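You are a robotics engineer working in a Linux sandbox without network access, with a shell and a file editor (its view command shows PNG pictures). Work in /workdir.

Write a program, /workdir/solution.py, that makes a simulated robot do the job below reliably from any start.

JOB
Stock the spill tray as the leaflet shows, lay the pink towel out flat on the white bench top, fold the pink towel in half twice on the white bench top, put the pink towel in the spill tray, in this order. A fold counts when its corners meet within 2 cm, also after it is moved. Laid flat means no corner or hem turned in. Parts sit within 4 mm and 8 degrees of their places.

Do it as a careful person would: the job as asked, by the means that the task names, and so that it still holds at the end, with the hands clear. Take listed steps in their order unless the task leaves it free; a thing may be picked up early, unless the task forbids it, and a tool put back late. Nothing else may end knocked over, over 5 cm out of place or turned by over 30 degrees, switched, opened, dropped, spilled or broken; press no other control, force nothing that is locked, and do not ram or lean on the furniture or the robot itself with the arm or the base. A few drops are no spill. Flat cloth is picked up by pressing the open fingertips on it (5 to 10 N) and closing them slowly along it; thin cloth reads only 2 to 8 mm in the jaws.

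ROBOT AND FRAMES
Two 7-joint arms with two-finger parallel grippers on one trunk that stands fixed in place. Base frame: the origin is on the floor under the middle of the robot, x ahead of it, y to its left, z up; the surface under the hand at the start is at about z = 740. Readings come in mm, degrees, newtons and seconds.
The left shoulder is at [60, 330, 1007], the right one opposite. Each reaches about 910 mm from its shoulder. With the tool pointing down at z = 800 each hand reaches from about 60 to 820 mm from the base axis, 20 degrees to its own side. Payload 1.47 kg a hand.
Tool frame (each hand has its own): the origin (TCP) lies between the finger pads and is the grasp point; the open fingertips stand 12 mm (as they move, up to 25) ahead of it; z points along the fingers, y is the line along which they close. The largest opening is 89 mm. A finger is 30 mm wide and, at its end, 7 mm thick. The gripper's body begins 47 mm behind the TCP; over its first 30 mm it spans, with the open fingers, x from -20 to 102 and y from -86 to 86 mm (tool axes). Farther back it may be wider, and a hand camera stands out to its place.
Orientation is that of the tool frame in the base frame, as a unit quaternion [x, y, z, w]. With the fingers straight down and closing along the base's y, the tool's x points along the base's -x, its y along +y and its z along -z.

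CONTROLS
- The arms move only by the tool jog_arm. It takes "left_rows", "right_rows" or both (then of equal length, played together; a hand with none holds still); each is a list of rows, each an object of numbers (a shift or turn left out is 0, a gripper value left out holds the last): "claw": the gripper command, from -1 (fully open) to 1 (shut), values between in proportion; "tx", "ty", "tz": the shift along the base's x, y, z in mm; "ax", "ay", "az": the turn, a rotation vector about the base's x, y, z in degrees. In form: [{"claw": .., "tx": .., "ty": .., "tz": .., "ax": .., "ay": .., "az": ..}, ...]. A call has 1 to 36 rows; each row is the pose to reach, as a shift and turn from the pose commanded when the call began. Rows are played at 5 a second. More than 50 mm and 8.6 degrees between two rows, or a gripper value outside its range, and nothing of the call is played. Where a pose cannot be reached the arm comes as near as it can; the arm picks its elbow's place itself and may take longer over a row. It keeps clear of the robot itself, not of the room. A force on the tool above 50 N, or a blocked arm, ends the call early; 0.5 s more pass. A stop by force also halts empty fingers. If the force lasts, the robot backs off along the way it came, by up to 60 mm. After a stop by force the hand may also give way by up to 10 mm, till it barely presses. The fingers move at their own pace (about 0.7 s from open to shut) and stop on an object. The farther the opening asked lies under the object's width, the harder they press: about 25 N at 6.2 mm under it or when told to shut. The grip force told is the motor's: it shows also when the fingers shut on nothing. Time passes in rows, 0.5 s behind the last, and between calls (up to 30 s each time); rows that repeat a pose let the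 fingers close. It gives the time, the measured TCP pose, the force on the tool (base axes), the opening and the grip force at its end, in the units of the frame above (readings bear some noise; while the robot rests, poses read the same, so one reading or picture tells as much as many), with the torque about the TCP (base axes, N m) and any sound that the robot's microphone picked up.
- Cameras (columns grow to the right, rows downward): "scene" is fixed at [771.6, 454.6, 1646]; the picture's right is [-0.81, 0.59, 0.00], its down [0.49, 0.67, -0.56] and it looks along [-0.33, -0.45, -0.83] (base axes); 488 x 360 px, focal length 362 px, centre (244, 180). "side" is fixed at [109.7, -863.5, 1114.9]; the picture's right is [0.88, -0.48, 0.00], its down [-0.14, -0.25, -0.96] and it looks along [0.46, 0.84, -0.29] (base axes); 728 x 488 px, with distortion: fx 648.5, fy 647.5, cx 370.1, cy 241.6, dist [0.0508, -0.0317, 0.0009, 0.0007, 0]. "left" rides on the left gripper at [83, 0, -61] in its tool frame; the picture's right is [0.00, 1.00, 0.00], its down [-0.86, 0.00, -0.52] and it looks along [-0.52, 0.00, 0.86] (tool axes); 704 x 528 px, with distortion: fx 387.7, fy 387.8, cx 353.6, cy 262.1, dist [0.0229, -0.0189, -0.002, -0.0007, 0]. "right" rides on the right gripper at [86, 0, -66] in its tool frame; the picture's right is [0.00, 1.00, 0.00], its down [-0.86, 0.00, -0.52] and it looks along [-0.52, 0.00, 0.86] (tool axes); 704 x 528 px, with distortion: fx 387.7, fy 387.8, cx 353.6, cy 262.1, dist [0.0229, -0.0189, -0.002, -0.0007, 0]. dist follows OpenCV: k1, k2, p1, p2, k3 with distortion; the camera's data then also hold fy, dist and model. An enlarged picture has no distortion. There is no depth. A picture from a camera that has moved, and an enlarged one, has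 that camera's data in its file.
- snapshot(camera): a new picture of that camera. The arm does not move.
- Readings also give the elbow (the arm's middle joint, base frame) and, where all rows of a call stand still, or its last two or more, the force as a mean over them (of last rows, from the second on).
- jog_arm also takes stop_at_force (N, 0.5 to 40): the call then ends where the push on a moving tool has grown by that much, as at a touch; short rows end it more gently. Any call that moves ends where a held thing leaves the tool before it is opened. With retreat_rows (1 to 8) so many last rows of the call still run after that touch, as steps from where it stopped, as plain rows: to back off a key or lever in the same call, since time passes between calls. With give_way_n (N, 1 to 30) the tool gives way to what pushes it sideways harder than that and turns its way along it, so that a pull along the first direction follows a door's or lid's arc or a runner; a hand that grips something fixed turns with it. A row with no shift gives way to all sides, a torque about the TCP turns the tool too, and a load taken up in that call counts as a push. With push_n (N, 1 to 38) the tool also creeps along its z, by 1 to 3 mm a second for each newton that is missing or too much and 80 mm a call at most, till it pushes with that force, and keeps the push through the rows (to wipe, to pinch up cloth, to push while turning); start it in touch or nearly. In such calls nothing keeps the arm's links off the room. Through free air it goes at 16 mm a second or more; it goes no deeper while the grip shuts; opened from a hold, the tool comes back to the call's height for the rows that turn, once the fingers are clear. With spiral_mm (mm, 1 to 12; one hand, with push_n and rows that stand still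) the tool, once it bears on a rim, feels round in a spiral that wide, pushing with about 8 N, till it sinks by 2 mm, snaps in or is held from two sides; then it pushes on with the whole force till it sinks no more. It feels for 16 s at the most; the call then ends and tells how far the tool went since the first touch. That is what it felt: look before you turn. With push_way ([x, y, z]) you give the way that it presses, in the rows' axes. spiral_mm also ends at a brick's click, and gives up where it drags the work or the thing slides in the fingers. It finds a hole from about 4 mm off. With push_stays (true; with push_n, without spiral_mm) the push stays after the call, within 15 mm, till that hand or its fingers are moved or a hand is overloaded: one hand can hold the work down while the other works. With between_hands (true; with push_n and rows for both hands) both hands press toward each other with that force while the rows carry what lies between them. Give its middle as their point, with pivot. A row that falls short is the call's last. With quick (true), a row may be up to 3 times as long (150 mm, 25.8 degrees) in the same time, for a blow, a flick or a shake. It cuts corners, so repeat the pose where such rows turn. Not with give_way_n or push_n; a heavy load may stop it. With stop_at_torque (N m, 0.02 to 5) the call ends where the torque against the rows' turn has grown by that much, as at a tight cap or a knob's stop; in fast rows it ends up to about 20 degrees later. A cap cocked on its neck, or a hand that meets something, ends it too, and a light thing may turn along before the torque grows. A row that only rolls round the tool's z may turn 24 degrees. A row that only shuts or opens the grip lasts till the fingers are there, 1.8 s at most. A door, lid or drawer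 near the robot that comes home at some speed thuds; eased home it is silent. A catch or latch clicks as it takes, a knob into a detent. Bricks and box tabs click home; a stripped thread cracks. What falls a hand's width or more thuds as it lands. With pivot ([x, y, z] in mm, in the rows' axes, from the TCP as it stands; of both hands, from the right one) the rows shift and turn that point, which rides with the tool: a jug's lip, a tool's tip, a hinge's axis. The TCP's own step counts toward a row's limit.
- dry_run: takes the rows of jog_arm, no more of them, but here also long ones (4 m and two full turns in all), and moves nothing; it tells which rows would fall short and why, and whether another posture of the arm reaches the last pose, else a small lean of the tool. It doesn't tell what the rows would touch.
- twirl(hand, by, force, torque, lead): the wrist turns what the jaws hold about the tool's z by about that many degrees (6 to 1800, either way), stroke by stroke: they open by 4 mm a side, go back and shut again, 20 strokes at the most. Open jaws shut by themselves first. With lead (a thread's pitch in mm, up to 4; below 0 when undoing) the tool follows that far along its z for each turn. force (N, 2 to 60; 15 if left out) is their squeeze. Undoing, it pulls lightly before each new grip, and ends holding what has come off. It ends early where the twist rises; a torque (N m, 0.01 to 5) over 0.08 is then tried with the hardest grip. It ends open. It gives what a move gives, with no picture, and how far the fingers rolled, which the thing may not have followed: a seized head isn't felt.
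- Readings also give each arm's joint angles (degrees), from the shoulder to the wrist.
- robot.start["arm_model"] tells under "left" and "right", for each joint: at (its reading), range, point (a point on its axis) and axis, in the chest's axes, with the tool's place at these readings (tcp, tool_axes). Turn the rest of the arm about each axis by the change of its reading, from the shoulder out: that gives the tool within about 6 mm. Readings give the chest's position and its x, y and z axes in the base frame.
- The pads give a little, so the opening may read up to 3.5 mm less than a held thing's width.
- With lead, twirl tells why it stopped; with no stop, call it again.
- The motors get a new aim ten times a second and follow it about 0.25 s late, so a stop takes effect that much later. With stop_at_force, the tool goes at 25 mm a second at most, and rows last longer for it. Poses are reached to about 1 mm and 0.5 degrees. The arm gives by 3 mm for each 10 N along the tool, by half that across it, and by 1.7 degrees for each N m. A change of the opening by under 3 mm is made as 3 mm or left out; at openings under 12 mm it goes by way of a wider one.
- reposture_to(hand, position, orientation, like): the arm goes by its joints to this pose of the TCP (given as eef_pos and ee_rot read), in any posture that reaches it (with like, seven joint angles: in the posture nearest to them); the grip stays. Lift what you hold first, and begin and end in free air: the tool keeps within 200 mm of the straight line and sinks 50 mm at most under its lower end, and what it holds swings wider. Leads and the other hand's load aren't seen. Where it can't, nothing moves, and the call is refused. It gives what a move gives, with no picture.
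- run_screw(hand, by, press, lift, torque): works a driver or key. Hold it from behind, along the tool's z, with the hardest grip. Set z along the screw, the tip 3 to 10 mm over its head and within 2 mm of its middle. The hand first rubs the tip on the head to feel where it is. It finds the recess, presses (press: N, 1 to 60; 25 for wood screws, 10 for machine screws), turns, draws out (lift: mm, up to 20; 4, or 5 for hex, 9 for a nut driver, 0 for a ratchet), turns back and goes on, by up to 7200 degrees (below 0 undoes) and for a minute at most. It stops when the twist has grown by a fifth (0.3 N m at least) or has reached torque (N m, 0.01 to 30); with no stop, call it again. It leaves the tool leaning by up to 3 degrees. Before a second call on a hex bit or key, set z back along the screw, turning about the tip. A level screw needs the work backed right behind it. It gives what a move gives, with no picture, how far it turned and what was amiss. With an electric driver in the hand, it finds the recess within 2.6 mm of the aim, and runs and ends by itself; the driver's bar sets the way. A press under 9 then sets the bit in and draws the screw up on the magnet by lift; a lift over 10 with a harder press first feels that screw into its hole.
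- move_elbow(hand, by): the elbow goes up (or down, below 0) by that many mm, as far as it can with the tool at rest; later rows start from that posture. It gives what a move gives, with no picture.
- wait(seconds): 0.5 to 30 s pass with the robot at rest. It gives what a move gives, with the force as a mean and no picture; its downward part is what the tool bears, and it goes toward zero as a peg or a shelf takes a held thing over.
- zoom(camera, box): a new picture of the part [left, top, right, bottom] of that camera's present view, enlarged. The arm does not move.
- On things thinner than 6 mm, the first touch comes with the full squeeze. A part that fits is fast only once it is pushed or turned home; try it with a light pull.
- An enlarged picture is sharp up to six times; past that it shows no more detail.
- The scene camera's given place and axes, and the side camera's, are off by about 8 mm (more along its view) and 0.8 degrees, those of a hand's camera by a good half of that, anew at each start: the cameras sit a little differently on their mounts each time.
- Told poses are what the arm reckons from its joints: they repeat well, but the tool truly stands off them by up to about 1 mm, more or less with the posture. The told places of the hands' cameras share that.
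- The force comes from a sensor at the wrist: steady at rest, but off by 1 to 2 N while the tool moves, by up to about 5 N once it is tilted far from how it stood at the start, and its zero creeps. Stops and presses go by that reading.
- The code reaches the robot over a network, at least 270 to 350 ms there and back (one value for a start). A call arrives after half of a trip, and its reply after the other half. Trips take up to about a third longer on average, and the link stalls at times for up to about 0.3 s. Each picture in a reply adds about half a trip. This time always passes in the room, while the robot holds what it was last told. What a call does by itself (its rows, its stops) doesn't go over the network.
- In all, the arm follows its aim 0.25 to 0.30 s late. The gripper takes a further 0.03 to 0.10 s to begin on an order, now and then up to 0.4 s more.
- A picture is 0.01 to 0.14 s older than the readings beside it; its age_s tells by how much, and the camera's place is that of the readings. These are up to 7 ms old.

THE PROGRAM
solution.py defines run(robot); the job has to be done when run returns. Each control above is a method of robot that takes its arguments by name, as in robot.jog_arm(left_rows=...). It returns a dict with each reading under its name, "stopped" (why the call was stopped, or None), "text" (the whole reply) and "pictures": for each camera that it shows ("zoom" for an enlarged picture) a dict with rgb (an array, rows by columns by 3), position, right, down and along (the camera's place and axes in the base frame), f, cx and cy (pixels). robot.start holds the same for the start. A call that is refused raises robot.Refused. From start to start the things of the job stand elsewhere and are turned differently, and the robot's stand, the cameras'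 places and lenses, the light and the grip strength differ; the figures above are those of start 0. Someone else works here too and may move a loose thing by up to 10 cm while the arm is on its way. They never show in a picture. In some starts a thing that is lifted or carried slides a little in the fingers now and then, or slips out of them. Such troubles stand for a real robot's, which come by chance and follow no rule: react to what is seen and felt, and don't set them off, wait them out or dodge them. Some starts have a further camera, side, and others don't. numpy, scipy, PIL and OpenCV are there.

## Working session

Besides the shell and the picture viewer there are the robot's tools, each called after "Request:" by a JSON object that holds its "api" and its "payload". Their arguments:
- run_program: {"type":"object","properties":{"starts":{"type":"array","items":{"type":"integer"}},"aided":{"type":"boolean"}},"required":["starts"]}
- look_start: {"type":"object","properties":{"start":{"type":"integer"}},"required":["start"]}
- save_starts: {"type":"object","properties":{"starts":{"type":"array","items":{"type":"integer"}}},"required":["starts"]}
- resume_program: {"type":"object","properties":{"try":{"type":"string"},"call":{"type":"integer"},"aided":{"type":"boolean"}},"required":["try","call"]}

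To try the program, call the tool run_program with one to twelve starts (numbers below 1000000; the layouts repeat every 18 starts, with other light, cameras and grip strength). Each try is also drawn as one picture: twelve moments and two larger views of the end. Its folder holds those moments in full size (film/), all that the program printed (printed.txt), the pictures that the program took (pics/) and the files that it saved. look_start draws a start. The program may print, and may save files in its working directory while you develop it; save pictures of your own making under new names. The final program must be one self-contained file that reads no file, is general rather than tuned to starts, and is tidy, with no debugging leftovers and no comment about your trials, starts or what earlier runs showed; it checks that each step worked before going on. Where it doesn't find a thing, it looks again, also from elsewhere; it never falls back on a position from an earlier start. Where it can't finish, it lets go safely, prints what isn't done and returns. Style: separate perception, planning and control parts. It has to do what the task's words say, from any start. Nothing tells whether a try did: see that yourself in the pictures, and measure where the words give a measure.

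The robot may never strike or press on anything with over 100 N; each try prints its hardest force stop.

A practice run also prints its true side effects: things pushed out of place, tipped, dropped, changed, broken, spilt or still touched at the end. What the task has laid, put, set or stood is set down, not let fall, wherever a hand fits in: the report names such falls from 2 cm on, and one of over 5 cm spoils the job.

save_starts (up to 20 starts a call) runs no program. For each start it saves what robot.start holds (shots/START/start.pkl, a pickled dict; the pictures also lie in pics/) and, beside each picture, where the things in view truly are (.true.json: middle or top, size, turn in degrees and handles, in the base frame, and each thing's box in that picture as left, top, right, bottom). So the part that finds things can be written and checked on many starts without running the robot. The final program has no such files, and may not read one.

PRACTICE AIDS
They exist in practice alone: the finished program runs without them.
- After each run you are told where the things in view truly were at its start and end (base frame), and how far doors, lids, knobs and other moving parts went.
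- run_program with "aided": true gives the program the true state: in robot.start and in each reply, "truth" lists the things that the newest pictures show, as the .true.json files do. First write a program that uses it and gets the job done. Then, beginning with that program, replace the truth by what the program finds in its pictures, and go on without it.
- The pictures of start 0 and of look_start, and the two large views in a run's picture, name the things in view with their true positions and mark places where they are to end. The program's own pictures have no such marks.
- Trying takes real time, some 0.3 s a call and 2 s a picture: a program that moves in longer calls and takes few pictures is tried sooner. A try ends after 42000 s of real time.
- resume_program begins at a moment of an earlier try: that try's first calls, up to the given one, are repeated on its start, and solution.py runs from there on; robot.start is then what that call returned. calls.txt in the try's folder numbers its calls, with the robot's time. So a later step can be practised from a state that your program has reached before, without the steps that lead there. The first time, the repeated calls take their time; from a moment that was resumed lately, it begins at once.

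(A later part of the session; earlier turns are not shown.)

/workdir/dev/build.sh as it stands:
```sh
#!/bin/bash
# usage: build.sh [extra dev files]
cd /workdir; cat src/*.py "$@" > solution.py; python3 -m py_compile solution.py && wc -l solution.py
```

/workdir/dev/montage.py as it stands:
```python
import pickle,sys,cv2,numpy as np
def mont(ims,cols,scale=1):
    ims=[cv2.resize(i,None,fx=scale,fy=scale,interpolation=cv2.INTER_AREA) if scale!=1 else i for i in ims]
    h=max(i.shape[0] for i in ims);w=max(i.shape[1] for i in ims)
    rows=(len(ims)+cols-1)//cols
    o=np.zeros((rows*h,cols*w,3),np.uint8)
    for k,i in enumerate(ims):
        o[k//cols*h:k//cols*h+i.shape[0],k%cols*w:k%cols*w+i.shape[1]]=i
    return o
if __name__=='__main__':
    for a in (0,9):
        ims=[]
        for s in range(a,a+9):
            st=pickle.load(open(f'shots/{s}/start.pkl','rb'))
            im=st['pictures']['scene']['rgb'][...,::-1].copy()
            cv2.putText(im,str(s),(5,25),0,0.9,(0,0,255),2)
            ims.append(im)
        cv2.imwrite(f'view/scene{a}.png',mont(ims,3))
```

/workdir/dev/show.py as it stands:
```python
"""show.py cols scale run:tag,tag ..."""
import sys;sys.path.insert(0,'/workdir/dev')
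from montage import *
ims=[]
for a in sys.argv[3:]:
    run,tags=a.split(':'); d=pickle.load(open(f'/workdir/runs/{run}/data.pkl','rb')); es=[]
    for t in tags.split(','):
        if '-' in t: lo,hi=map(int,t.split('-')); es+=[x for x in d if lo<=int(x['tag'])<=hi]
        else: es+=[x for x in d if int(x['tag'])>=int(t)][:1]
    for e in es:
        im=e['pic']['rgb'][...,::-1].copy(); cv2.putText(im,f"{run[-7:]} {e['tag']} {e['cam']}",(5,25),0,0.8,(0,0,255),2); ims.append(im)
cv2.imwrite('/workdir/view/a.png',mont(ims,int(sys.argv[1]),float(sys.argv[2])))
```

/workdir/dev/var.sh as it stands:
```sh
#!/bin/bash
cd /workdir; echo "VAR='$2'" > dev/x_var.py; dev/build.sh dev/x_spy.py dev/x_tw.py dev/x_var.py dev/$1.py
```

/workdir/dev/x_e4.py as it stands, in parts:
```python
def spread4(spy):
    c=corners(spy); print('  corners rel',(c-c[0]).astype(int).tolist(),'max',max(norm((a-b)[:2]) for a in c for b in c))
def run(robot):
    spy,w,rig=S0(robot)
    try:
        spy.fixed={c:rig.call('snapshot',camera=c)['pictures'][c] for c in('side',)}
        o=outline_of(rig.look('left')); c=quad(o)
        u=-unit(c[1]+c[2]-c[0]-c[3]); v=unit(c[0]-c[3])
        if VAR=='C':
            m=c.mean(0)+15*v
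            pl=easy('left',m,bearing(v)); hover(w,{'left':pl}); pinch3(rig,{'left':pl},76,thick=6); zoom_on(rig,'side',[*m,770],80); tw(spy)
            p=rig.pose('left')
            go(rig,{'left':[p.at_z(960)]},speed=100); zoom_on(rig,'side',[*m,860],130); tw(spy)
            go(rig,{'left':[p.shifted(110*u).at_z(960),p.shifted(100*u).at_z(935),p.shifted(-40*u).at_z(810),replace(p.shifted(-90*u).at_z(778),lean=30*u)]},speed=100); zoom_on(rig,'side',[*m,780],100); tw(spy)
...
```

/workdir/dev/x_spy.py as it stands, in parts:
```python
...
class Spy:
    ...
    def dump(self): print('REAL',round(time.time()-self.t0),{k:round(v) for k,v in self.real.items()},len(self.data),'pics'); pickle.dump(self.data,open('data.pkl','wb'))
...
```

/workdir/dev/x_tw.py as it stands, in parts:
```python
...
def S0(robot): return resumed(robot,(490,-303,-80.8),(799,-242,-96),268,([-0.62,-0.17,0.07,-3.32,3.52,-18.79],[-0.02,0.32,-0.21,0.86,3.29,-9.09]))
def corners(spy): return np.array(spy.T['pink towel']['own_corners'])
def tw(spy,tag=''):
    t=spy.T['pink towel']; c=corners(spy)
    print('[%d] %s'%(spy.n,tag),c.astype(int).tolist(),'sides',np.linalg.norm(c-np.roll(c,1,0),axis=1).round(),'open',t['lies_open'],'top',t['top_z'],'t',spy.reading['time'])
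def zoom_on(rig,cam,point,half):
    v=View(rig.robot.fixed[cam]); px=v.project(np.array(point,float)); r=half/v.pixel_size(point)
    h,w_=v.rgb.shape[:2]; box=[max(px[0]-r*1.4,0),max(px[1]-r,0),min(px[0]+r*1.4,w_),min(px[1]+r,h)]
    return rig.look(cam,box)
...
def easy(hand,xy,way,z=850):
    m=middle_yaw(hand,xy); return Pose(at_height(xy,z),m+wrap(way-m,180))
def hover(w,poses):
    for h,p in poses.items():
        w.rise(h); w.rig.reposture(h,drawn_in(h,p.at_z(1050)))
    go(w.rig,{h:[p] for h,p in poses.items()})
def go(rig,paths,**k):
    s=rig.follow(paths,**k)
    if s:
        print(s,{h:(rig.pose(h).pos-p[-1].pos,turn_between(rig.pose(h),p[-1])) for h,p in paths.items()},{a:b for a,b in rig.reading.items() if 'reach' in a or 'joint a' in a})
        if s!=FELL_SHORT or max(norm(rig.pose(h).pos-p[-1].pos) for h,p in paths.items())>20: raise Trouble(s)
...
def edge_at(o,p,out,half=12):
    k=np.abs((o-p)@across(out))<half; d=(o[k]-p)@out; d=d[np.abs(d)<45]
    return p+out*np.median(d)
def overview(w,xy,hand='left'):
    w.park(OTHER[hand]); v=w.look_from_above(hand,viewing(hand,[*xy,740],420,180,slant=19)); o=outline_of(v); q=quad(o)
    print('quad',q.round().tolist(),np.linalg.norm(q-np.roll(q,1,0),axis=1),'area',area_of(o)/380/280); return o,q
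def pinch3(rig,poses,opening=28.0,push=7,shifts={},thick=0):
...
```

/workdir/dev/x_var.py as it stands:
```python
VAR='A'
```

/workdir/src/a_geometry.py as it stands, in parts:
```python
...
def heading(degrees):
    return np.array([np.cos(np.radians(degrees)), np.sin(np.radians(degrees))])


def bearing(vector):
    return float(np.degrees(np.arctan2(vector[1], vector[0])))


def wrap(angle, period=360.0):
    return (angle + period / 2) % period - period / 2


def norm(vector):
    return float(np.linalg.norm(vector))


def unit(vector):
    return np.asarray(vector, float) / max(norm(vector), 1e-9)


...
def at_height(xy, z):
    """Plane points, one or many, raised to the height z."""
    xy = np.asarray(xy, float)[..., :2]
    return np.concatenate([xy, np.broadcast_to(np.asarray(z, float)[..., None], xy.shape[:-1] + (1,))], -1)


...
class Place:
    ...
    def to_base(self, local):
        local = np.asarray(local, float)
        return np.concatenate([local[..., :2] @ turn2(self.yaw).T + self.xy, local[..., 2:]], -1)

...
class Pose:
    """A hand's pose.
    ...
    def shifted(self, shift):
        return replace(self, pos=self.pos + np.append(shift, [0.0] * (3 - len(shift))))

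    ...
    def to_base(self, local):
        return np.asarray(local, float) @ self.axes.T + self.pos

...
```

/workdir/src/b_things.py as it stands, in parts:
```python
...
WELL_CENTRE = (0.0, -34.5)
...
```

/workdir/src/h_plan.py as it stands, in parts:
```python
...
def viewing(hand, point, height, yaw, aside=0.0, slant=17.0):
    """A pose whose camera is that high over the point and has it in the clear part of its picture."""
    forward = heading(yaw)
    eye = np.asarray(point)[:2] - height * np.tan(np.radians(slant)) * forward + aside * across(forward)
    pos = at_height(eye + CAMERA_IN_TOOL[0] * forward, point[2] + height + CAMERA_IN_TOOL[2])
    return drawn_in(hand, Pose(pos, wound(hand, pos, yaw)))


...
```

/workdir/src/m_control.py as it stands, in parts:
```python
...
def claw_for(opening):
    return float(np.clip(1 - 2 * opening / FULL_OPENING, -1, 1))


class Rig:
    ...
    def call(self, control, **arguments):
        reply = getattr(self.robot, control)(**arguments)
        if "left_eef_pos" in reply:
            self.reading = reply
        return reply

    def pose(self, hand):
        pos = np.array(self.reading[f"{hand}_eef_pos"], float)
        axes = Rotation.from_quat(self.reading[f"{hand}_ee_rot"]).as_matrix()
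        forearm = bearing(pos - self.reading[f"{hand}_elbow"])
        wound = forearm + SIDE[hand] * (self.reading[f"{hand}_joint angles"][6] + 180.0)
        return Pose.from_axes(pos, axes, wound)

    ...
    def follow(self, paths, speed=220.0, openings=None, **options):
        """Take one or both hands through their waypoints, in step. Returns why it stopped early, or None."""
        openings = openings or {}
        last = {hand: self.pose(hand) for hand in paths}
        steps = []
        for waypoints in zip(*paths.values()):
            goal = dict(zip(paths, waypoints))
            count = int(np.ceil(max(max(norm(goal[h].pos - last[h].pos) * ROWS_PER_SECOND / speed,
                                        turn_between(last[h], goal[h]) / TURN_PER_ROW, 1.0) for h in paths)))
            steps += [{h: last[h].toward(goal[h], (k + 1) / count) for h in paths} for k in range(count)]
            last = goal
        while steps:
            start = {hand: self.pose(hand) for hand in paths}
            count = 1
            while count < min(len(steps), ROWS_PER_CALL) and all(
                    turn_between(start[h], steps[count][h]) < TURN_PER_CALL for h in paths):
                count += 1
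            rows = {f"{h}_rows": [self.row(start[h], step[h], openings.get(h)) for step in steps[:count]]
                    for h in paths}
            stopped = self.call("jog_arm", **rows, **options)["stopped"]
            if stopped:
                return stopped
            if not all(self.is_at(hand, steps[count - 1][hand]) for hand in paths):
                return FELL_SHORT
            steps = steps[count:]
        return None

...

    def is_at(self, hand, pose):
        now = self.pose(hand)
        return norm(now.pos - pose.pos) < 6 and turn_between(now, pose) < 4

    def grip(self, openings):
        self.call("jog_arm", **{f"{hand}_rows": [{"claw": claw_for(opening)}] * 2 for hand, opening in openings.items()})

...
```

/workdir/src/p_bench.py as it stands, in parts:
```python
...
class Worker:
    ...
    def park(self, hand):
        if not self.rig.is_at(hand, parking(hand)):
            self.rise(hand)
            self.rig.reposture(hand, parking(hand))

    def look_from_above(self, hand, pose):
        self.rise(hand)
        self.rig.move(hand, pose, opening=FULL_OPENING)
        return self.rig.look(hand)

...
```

View /workdir/view/a.png

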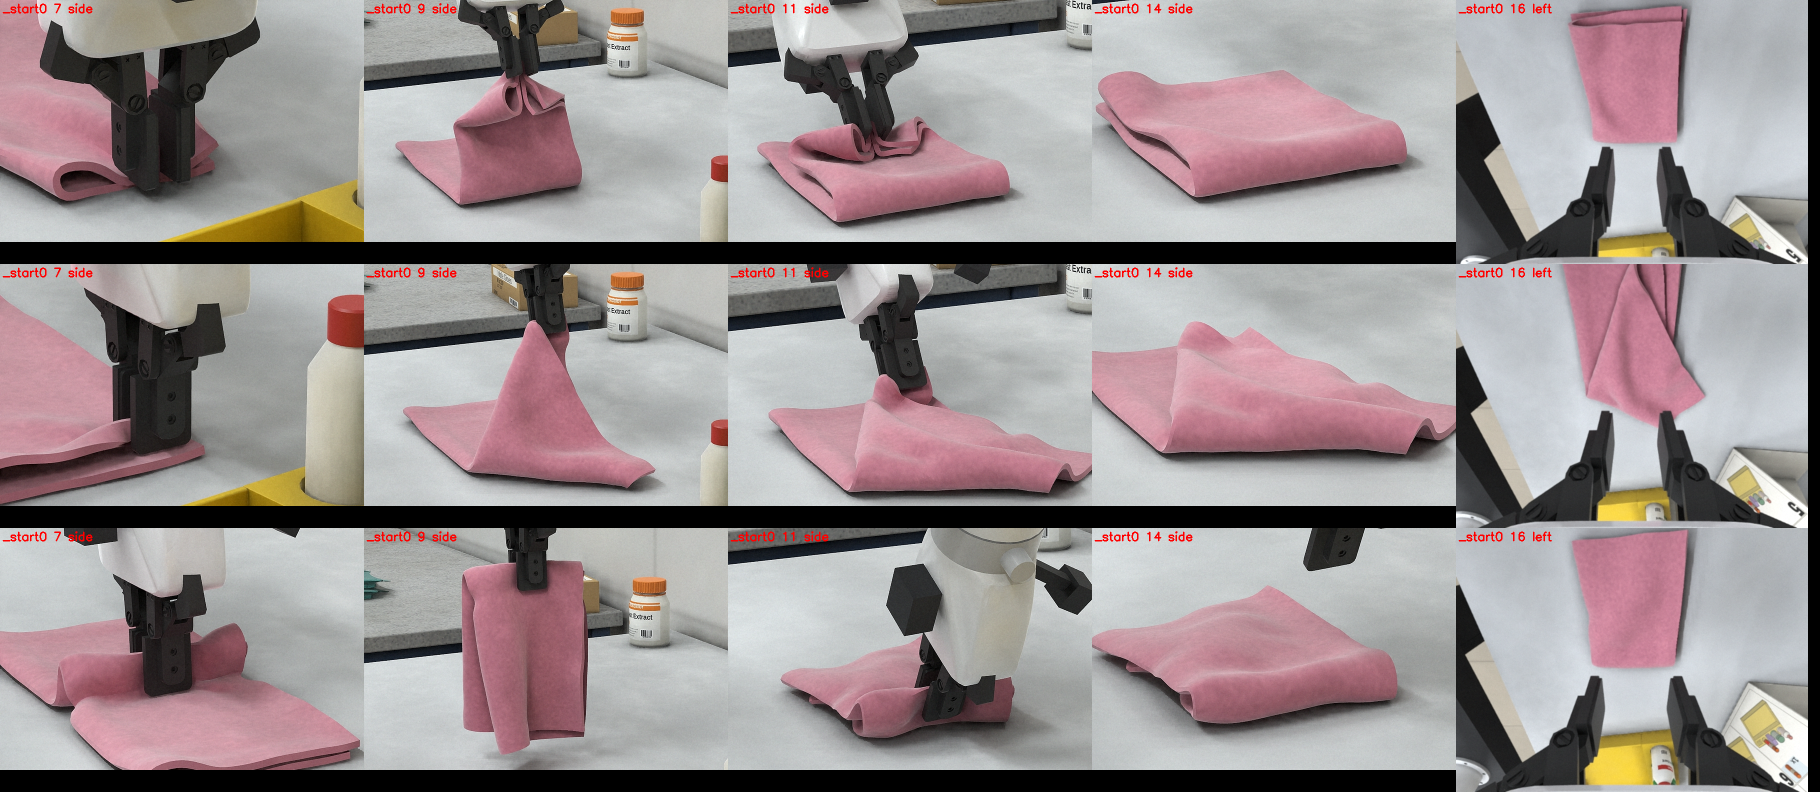

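```bash
cd /workdir; cat > dev/x_e5.py <<'E'
def spread4(spy):
    c=corners(spy); print('  corners rel',(c-c[0]).astype(int).tolist(),'max',max(norm((a-b)[:2]) for a in c for b in c))
def run(robot):
    spy,w,rig=S0(robot)
    try:
        spy.fixed={c:rig.call('snapshot',camera=c)['pictures'][c] for c in('side','scene')}
        o,c=overview(w,(500,220)); spread4(spy); w.park('left')
        u=unit(c[0]+c[3]-c[1]-c[2]); v=unit(c[1]-c[2])
        op,inset={'A':(70,12),'B':(50,5)}[VAR]
        pr=easy('right',edge_at(o,(c[1]+c[2])/2,-u)+inset*u,bearing(u)); hover(w,{'right':pr})
        pinch3(rig,{'right':pr},op,push=8,thick=26); zoom_on(rig,'side',rig.pose('right').pos,80); tw(spy); spread4(spy)
        p=rig.pose('right')
        go(rig,{'right':[p.shifted([*(40*u),90]),p.shifted([*(60*u),190])]},speed=100); zoom_on(rig,'side',rig.pose('right').pos-[0,-30,90],130); tw(spy); spread4(spy)
        tray=w.world.tray; m=tray.to_base(WELL_CENTRE); d=-heading(tray.yaw); yaw=p.yaw+wrap(bearing(d)-bearing(u))
        def at(s,z): return Pose(at_height(m+s*d,z),yaw)
        go(rig,{'right':[at(40,990),at(40,950)]},speed=120); zoom_on(rig,'side',[*m,850],150); tw(spy)
        go(rig,{'right':[at(0,900)]},speed=80); zoom_on(rig,'side',[*m,820],130)
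        go(rig,{'right':[at(-45,840),at(-83,p.pos[2]+6)]},speed=80); zoom_on(rig,'scene',[*m,770],130); tw(spy); spread4(spy)
        rig.grip({'right':op}); go(rig,{'right':[at(-83,900)]},speed=100); tw(spy); spread4(spy)
        w.look_from_above('right',viewing('right',[*m,760],260,-180,slant=19)); zoom_on(rig,'side',[*m,770],100)
    except Exception: traceback.print_exc(file=__import__('sys').stdout)
    spy.dump()
E
dev/var.sh x_e5 A; tail -2 runs/017_start0/calls.txt
```

```text
1362 solution.py
273 532.3 s jog_arm
274 532.6 s snapshot
```

Request:
{"api": "resume_program", "payload": {"try": "017_start0", "call": 273, "aided": true}}

```text
start 0: the program ran to its end; ended at 584 s after 25 calls; force stops 0; side effects: none; picture: runs/020_start0/film.png
truly, at the start (base frame, mm): spill tray middle [490.0, -303.0, 756.0], turned -81.0 degrees; disinfectant bottle middle [702.0, 285.0, 796.0], turned -88.0 degrees; absorbent shaker middle [304.0, 374.0, 785.0], turned -3.0 degrees; glove pack middle [615.0, 338.0, 782.0], turned 157.0 degrees; waste bag roll middle [610.0, 0.0, 787.0], turned -9.0 degrees; wipe pack middle [514.0, 270.0, 777.0], turned 22.0 degrees; pink towel middle [468.0, 81.0, 760.0], its own corners [[483.0, 97.0, 743.0], [551.0, -11.0, 743.0], [387.0, -33.0, 743.0], [435.0, 246.0, 743.0]], 34% lying open; white bench top top [628.0, -30.0, 740.0], turned -90.0 degrees; spill tray top [456.0, -308.0, 744.0], turned -81.0 degrees; leaflet middle [799.0, -242.0, 873.0], turned -96.0 degrees
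truly, at the end (base frame, mm): spill tray middle [490.0, -303.0, 756.0], turned -81.0 degrees; disinfectant bottle middle [572.0, -193.0, 800.0], turned 117.0 degrees; absorbent shaker middle [580.0, -245.0, 789.0], turned -163.0 degrees; glove pack middle [588.0, -295.0, 786.0], turned -81.0 degrees; waste bag roll middle [595.0, -337.0, 791.0], turned -135.0 degrees; wipe pack middle [602.0, -382.0, 781.0], turned -170.0 degrees; pink towel middle [459.0, -312.0, 763.0], its own corners [[503.0, -242.0, 747.0], [502.0, -228.0, 777.0], [496.0, -212.0, 768.0], [503.0, -211.0, 763.0]], 23% lying open; white bench top top [628.0, -30.0, 740.0], turned -90.0 degrees; spill tray top [456.0, -308.0, 744.0], turned -81.0 degrees; leaflet middle [799.0, -242.0, 873.0], turned -96.0 degrees
```

```bash
cd /workdir; A=""; for R in $(ls runs | tail -1); do echo $R; cat runs/$R/log.txt | cut -c1-320; A="$A $R:3-100"; done; python3 dev/show.py 4 0.55 $A
```

```text
020_start0
quad [[567.0, 323.0], [573.0, 128.0], [431.0, 134.0], [416.0, 311.0]] [151.3 194.7 142.5 177.7] area 0.26825945717125915
  corners rel [[0, 0, 0], [0, -12, 19], [-1, 3, 13], [7, 1, 9]] max 15.033296378372908
pinch right [503.2, 141.6, 777.5] 16.5 22.8 [0.0, 0.8, 8.2] None
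[11]  [[566, 313, 743], [567, 300, 762], [565, 315, 756], [573, 313, 752]] sides [11. 23. 16.  9.] open 0.22 top 781.0 t 556.3
  corners rel [[0, 0, 0], [1, -13, 19], [-1, 2, 13], [7, 0, 9]] max 15.132745950421556
the arm fell short {'right': (array([-1.5, -2. , -6.7]), 0.7013639603616442)} {'left_joint angles': [-27.1, -30.6, -0.6, 123.4, -0.4, 87.1, -7.8], 'right_joint angles': [49.1, 54.4, 3.8, 36.5, -3.3, 89.4, -42.1]}
[13]  [[557, 239, 781], [556, 273, 835], [552, 270, 811], [561, 261, 804]] sides [32. 64. 25. 15.] open 0.1 top 964.0 t 559.9
  corners rel [[0, 0, 0], [-1, 34, 54], [-5, 31, 30], [4, 22, 23]] max 34.0147027033899
[15]  [[501, -219, 769], [497, -187, 823], [494, -189, 800], [502, -198, 792]] sides [31. 63. 23. 14.] open 0.11 top 953.0 t 565.8
[19]  [[503, -242, 747], [503, -231, 777], [497, -215, 769], [504, -214, 764]] sides [33. 32. 19.  9.] open 0.2 top 793.0 t 571.6
  corners rel [[0, 0, 0], [0, 11, 30], [-6, 27, 22], [1, 28, 17]] max 28.0178514522438
[21]  [[503, -242, 747], [502, -228, 777], [496, -212, 768], [503, -211, 763]] sides [35. 33. 19.  9.] open 0.23 top 792.0 t 577.5
  corners rel [[0, 0, 0], [-1, 14, 30], [-7, 30, 21], [0, 31, 16]] max 31.0
REAL 196 {'snapshot': 4, 'jog_arm': 170, 'reposture_to': 4, 'zoom': 18} 10 pics
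```

View /workdir/view/a.png

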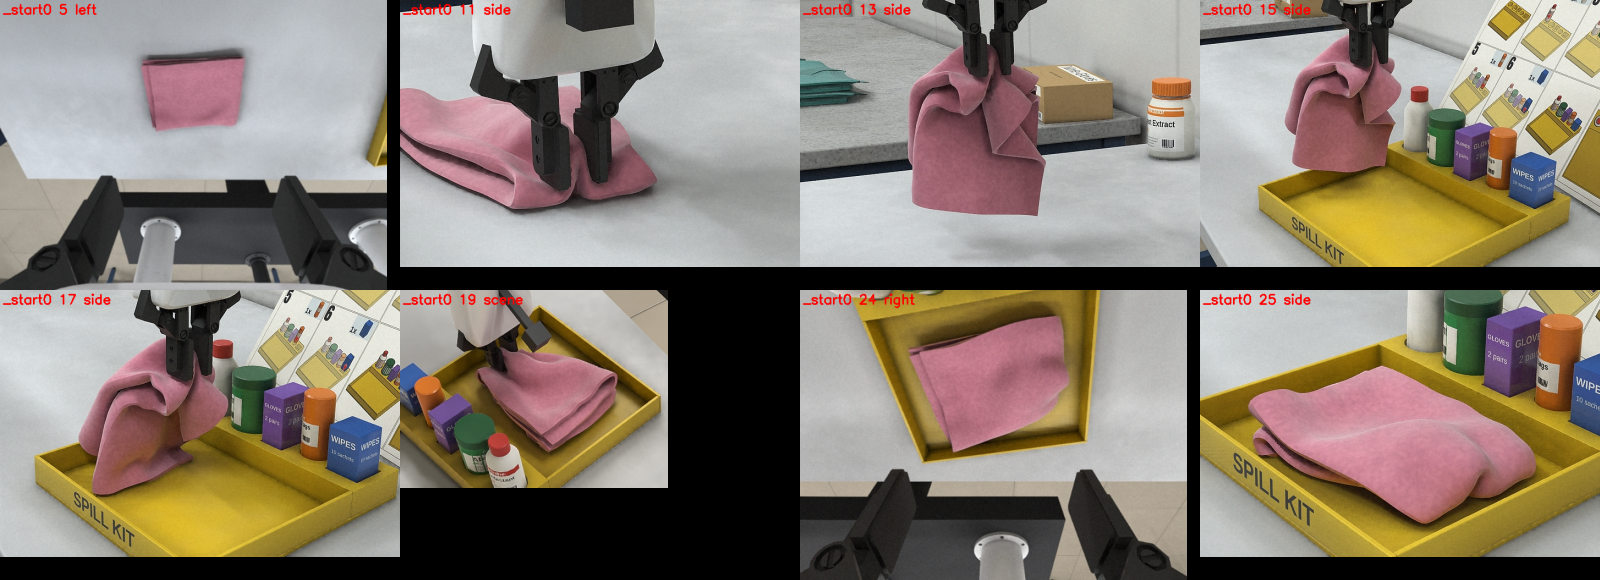

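```bash
cd /workdir; sed -i 's/if not all(self.is_at(hand, steps\[count - 1\]\[hand\]) for hand in paths):/if not all(self.is_at(hand, steps[count - 1][hand], 12.0) for hand in paths):/; s/def is_at(self, hand, pose):/def is_at(self, hand, pose, tolerance=6.0):/; s/return norm(now.pos - pose.pos) < 6 and/return norm(now.pos - pose.pos) < tolerance and/' src/m_control.py
cat > dev/x_e5.py <<'E'
def spread4(spy):
    c=corners(spy); print('  corners rel',(c-c[0]).astype(int).tolist(),'max',max(norm((a-b)[:2]) for a in c for b in c))
def run(robot):
    spy,w,rig=S0(robot)
    try:
        spy.fixed={c:rig.call('snapshot',camera=c)['pictures'][c] for c in('side','scene')}
        c=np.array([[567.0, 323.0], [573.0, 128.0], [431.0, 134.0], [422.0, 315.0]]); spread4(spy); w.park('left')
        u=unit(c[0]+c[3]-c[1]-c[2]); v=unit(c[1]-c[2])
        op,way,off={'A':(84,u,10),'B':(84,v,0),'C':(64,u,10)}[VAR]
        pr=easy('right',c.mean(0)+off*u,bearing(way)); pr=replace(pr,lean=0*u); hover(w,{'right':pr})
        pinch3(rig,{'right':pr},op,push=9,thick=26); zoom_on(rig,'side',rig.pose('right').pos,80); tw(spy); spread4(spy)
        p=rig.pose('right')
        go(rig,{'right':[p.shifted([0,0,40]),p.shifted([0,-60,120])]},speed=100); zoom_on(rig,'side',rig.pose('right').pos-[0,0,30],100); tw(spy); spread4(spy)
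        tray=w.world.tray; m=tray.to_base(WELL_CENTRE); d=-heading(tray.yaw); yaw=p.yaw+wrap(bearing(d)-bearing(u))
        def at(s,z): return Pose(at_height(m+s*d,z),yaw)
        go(rig,{'right':[at(off,900)]},speed=160)
        go(rig,{'right':[at(off,p.pos[2]+5)]},speed=80); zoom_on(rig,'side',[*m,770],90); tw(spy); spread4(spy)
        rig.call('jog_arm',right_rows=[{'claw':claw_for(o)} for o in np.linspace(30,op,8)]); spread4(spy); go(rig,{'right':[at(off,900)]},speed=100); tw(spy); spread4(spy)
        zoom_on(rig,'side',[*m,770],90)
    except Exception: traceback.print_exc(file=__import__('sys').stdout)
    spy.dump()
E
dev/var.sh x_e5 A
```

```text
1361 solution.py
```

Request:
{"api": "resume_program", "payload": {"try": "017_start0", "call": 273, "aided": true}}

```text
start 0: the program ran to its end; ended at 574 s after 17 calls; force stops 0; side effects: none; picture: runs/021_start0/film.png
truly, at the start (base frame, mm): spill tray middle [490.0, -303.0, 756.0], turned -81.0 degrees; disinfectant bottle middle [702.0, 285.0, 796.0], turned -88.0 degrees; absorbent shaker middle [304.0, 374.0, 785.0], turned -3.0 degrees; glove pack middle [615.0, 338.0, 782.0], turned 157.0 degrees; waste bag roll middle [610.0, 0.0, 787.0], turned -9.0 degrees; wipe pack middle [514.0, 270.0, 777.0], turned 22.0 degrees; pink towel middle [468.0, 81.0, 760.0], its own corners [[483.0, 97.0, 743.0], [551.0, -11.0, 743.0], [387.0, -33.0, 743.0], [435.0, 246.0, 743.0]], 34% lying open; white bench top top [628.0, -30.0, 740.0], turned -90.0 degrees; spill tray top [456.0, -308.0, 744.0], turned -81.0 degrees; leaflet middle [799.0, -242.0, 873.0], turned -96.0 degrees
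truly, at the end (base frame, mm): spill tray middle [490.0, -303.0, 756.0], turned -81.0 degrees; disinfectant bottle middle [572.0, -193.0, 800.0], turned 117.0 degrees; absorbent shaker middle [580.0, -245.0, 789.0], turned -163.0 degrees; glove pack middle [588.0, -295.0, 786.0], turned -81.0 degrees; waste bag roll middle [595.0, -337.0, 791.0], turned -135.0 degrees; wipe pack middle [602.0, -382.0, 781.0], turned -170.0 degrees; pink towel middle [458.0, -309.0, 770.0], its own corners [[440.0, -224.0, 747.0], [504.0, -228.0, 756.0], [486.0, -220.0, 747.0], [479.0, -224.0, 747.0]], 18% lying open; white bench top top [628.0, -30.0, 740.0], turned -90.0 degrees; spill tray top [456.0, -308.0, 744.0], turned -81.0 degrees; leaflet middle [799.0, -242.0, 873.0], turned -96.0 degrees
```

```bash
cd /workdir; dev/var.sh x_e5 B
```

```text
1361 solution.py
```

Request:
{"api": "resume_program", "payload": {"try": "017_start0", "call": 273, "aided": true}}

```text
start 0: the program ran to its end; ended at 575 s after 17 calls; force stops 0; side effects: none; picture: runs/022_start0/film.png
truly, at the start (base frame, mm): spill tray middle [490.0, -303.0, 756.0], turned -81.0 degrees; disinfectant bottle middle [702.0, 285.0, 796.0], turned -88.0 degrees; absorbent shaker middle [304.0, 374.0, 785.0], turned -3.0 degrees; glove pack middle [615.0, 338.0, 782.0], turned 157.0 degrees; waste bag roll middle [610.0, 0.0, 787.0], turned -9.0 degrees; wipe pack middle [514.0, 270.0, 777.0], turned 22.0 degrees; pink towel middle [468.0, 81.0, 760.0], its own corners [[483.0, 97.0, 743.0], [551.0, -11.0, 743.0], [387.0, -33.0, 743.0], [435.0, 246.0, 743.0]], 34% lying open; white bench top top [628.0, -30.0, 740.0], turned -90.0 degrees; spill tray top [456.0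, -308.0, 744.0], turned -81.0 degrees; leaflet middle [799.0, -242.0, 873.0], turned -96.0 degrees
truly, at the end (base frame, mm): spill tray middle [490.0, -303.0, 756.0], turned -81.0 degrees; disinfectant bottle middle [572.0, -193.0, 800.0], turned 117.0 degrees; absorbent shaker middle [580.0, -245.0, 789.0], turned -163.0 degrees; glove pack middle [588.0, -295.0, 786.0], turned -81.0 degrees; waste bag roll middle [595.0, -337.0, 791.0], turned -135.0 degrees; wipe pack middle [602.0, -382.0, 781.0], turned -170.0 degrees; pink towel middle [466.0, -311.0, 769.0], its own corners [[519.0, -311.0, 746.0], [517.0, -240.0, 762.0], [511.0, -254.0, 747.0], [519.0, -275.0, 747.0]], 16% lying open; white bench top top [628.0, -30.0, 740.0], turned -90.0 degrees; spill tray top [456.0, -308.0, 744.0], turned -81.0 degrees; leaflet middle [799.0, -242.0, 873.0], turned -96.0 degrees
```

```bash
cd /workdir; A=""; for R in $(ls runs | tail -2); do echo $R; cat runs/$R/log.txt | cut -c1-320; A="$A $R:3-100"; done; python3 dev/show.py 4 0.55 $A
```

```text
021_start0
  corners rel [[0, 0, 0], [0, -12, 19], [-1, 3, 13], [7, 1, 9]] max 15.033296378372908
pinch right [499.9, 238.0, 778.1] 21.6 22.7 [0.2, -0.1, 8.9] None
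[9]  [[559, 314, 743], [556, 296, 763], [559, 313, 758], [565, 312, 754]] sides [13. 27. 18.  7.] open 0.18 top 788.0 t 554.9
  corners rel [[0, 0, 0], [-3, -18, 20], [0, -1, 15], [6, -2, 11]] max 18.35755975068582
[11]  [[494, 255, 797], [537, 240, 838], [531, 256, 826], [527, 254, 809]] sides [35. 61. 21. 18.] open 0.14 top 898.0 t 557.8
  corners rel [[0, 0, 0], [43, -15, 41], [37, 1, 29], [33, -1, 12]] max 45.5411901469428
[14]  [[440, -224, 747], [507, -240, 759], [486, -221, 747], [479, -224, 747]] sides [39. 70. 31.  8.] open 0.16 top 801.0 t 564.7
  corners rel [[0, 0, 0], [67, -16, 12], [46, 3, 0], [39, 0, 0]] max 68.8839603971781
  corners rel [[0, 0, 0], [64, -4, 9], [46, 4, 0], [39, 0, 0]] max 64.1248781675256
[16]  [[440, -224, 747], [504, -228, 756], [486, -220, 747], [479, -224, 747]] sides [39. 65. 22.  8.] open 0.18 top 804.0 t 573.0
  corners rel [[0, 0, 0], [64, -4, 9], [46, 4, 0], [39, 0, 0]] max 64.1248781675256
REAL 212 {'snapshot': 2, 'jog_arm': 193, 'reposture_to': 4, 'zoom': 13} 6 pics
022_start0
  corners rel [[0, 0, 0], [0, -12, 19], [-1, 3, 13], [7, 1, 9]] max 15.033296378372908
pinch right [499.2, 227.3, 779.3] 20.0 21.7 [0.5, 0.5, 9.2] None
[9]  [[560, 294, 743], [556, 288, 761], [560, 297, 755], [568, 295, 750]] sides [11. 19. 12. 10.] open 0.17 top 795.0 t 556.1
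  corners rel [[0, 0, 0], [-4, -6, 18], [0, 3, 12], [8, 1, 7]] max 13.892443989449804
[11]  [[561, 153, 795], [561, 206, 834], [560, 203, 810], [562, 194, 799]] sides [41. 66. 24. 14.] open 0.11 top 903.0 t 558.9
  corners rel [[0, 0, 0], [0, 53, 39], [-1, 50, 15], [1, 41, 4]] max 53.0
[14]  [[519, -311, 746], [506, -243, 769], [510, -254, 747], [519, -275, 747]] sides [36. 73. 25. 23.] open 0.14 top 807.0 t 565.8
  corners rel [[0, 0, 0], [-13, 68, 23], [-9, 57, 1], [0, 36, 1]] max 69.2314957226839
  corners rel [[0, 0, 0], [-2, 71, 16], [-8, 57, 1], [0, 36, 1]] max 71.02816342831905
[16]  [[519, -311, 746], [517, -240, 762], [511, -254, 747], [519, -275, 747]] sides [36. 73. 21. 22.] open 0.16 top 804.0 t 573.9
  corners rel [[0, 0, 0], [-2, 71, 16], [-8, 57, 1], [0, 36, 1]] max 71.02816342831905
REAL 214 {'snapshot': 2, 'jog_arm': 195, 'reposture_to': 5, 'zoom': 13} 6 pics
```

View /workdir/view/a.png

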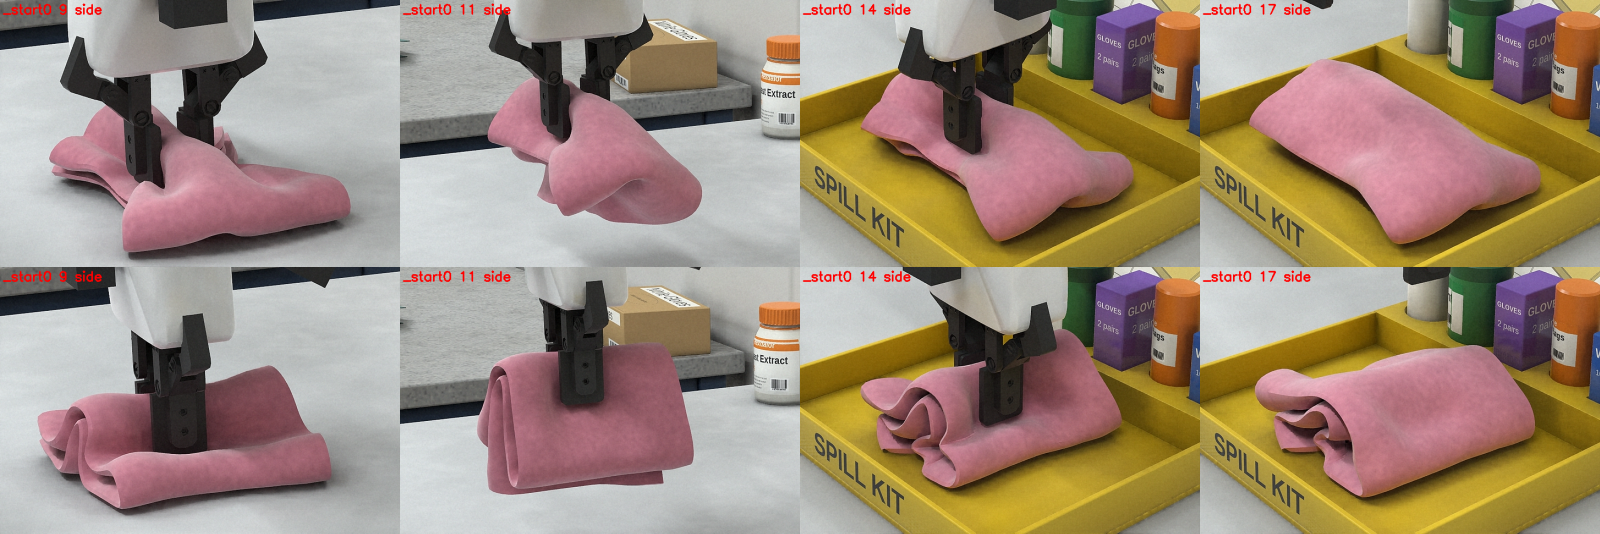

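```bash
cd /workdir && ls && wc -l src/*.py dev/*.py && cat dev/build.sh dev/var.sh
```

```text
__pycache__
dev
pics
runs
shots
solution.py
src
start0
view
  198 src/a_geometry.py
   97 src/b_things.py
  214 src/c_percept.py
  160 src/d_percept2.py
  205 src/h_plan.py
  118 src/m_control.py
  134 src/p_bench.py
  123 src/q_stock.py
   16 dev/common.py
    9 dev/m2.py
    8 dev/m3.py
   18 dev/montage.py
   12 dev/show.py
   13 dev/t1.py
   26 dev/t2.py
   37 dev/t3.py
   17 dev/t4.py
   26 dev/t5.py
   14 dev/t6.py
   13 dev/t7.py
   31 dev/x_e1.py
   30 dev/x_e2.py
   20 dev/x_e3.py
   32 dev/x_e4.py
   21 dev/x_e5.py
   39 dev/x_gather.py
   25 dev/x_spy.py
   21 dev/x_stock.py
   65 dev/x_tw.py
    1 dev/x_var.py
 1743 total
#!/bin/bash
# usage: build.sh [extra dev files]
cd /workdir; cat src/*.py "$@" > solution.py; python3 -m py_compile solution.py && wc -l solution.py
#!/bin/bash
cd /workdir; echo "VAR='$2'" > dev/x_var.py; dev/build.sh dev/x_spy.py dev/x_tw.py dev/x_var.py dev/$1.py
```

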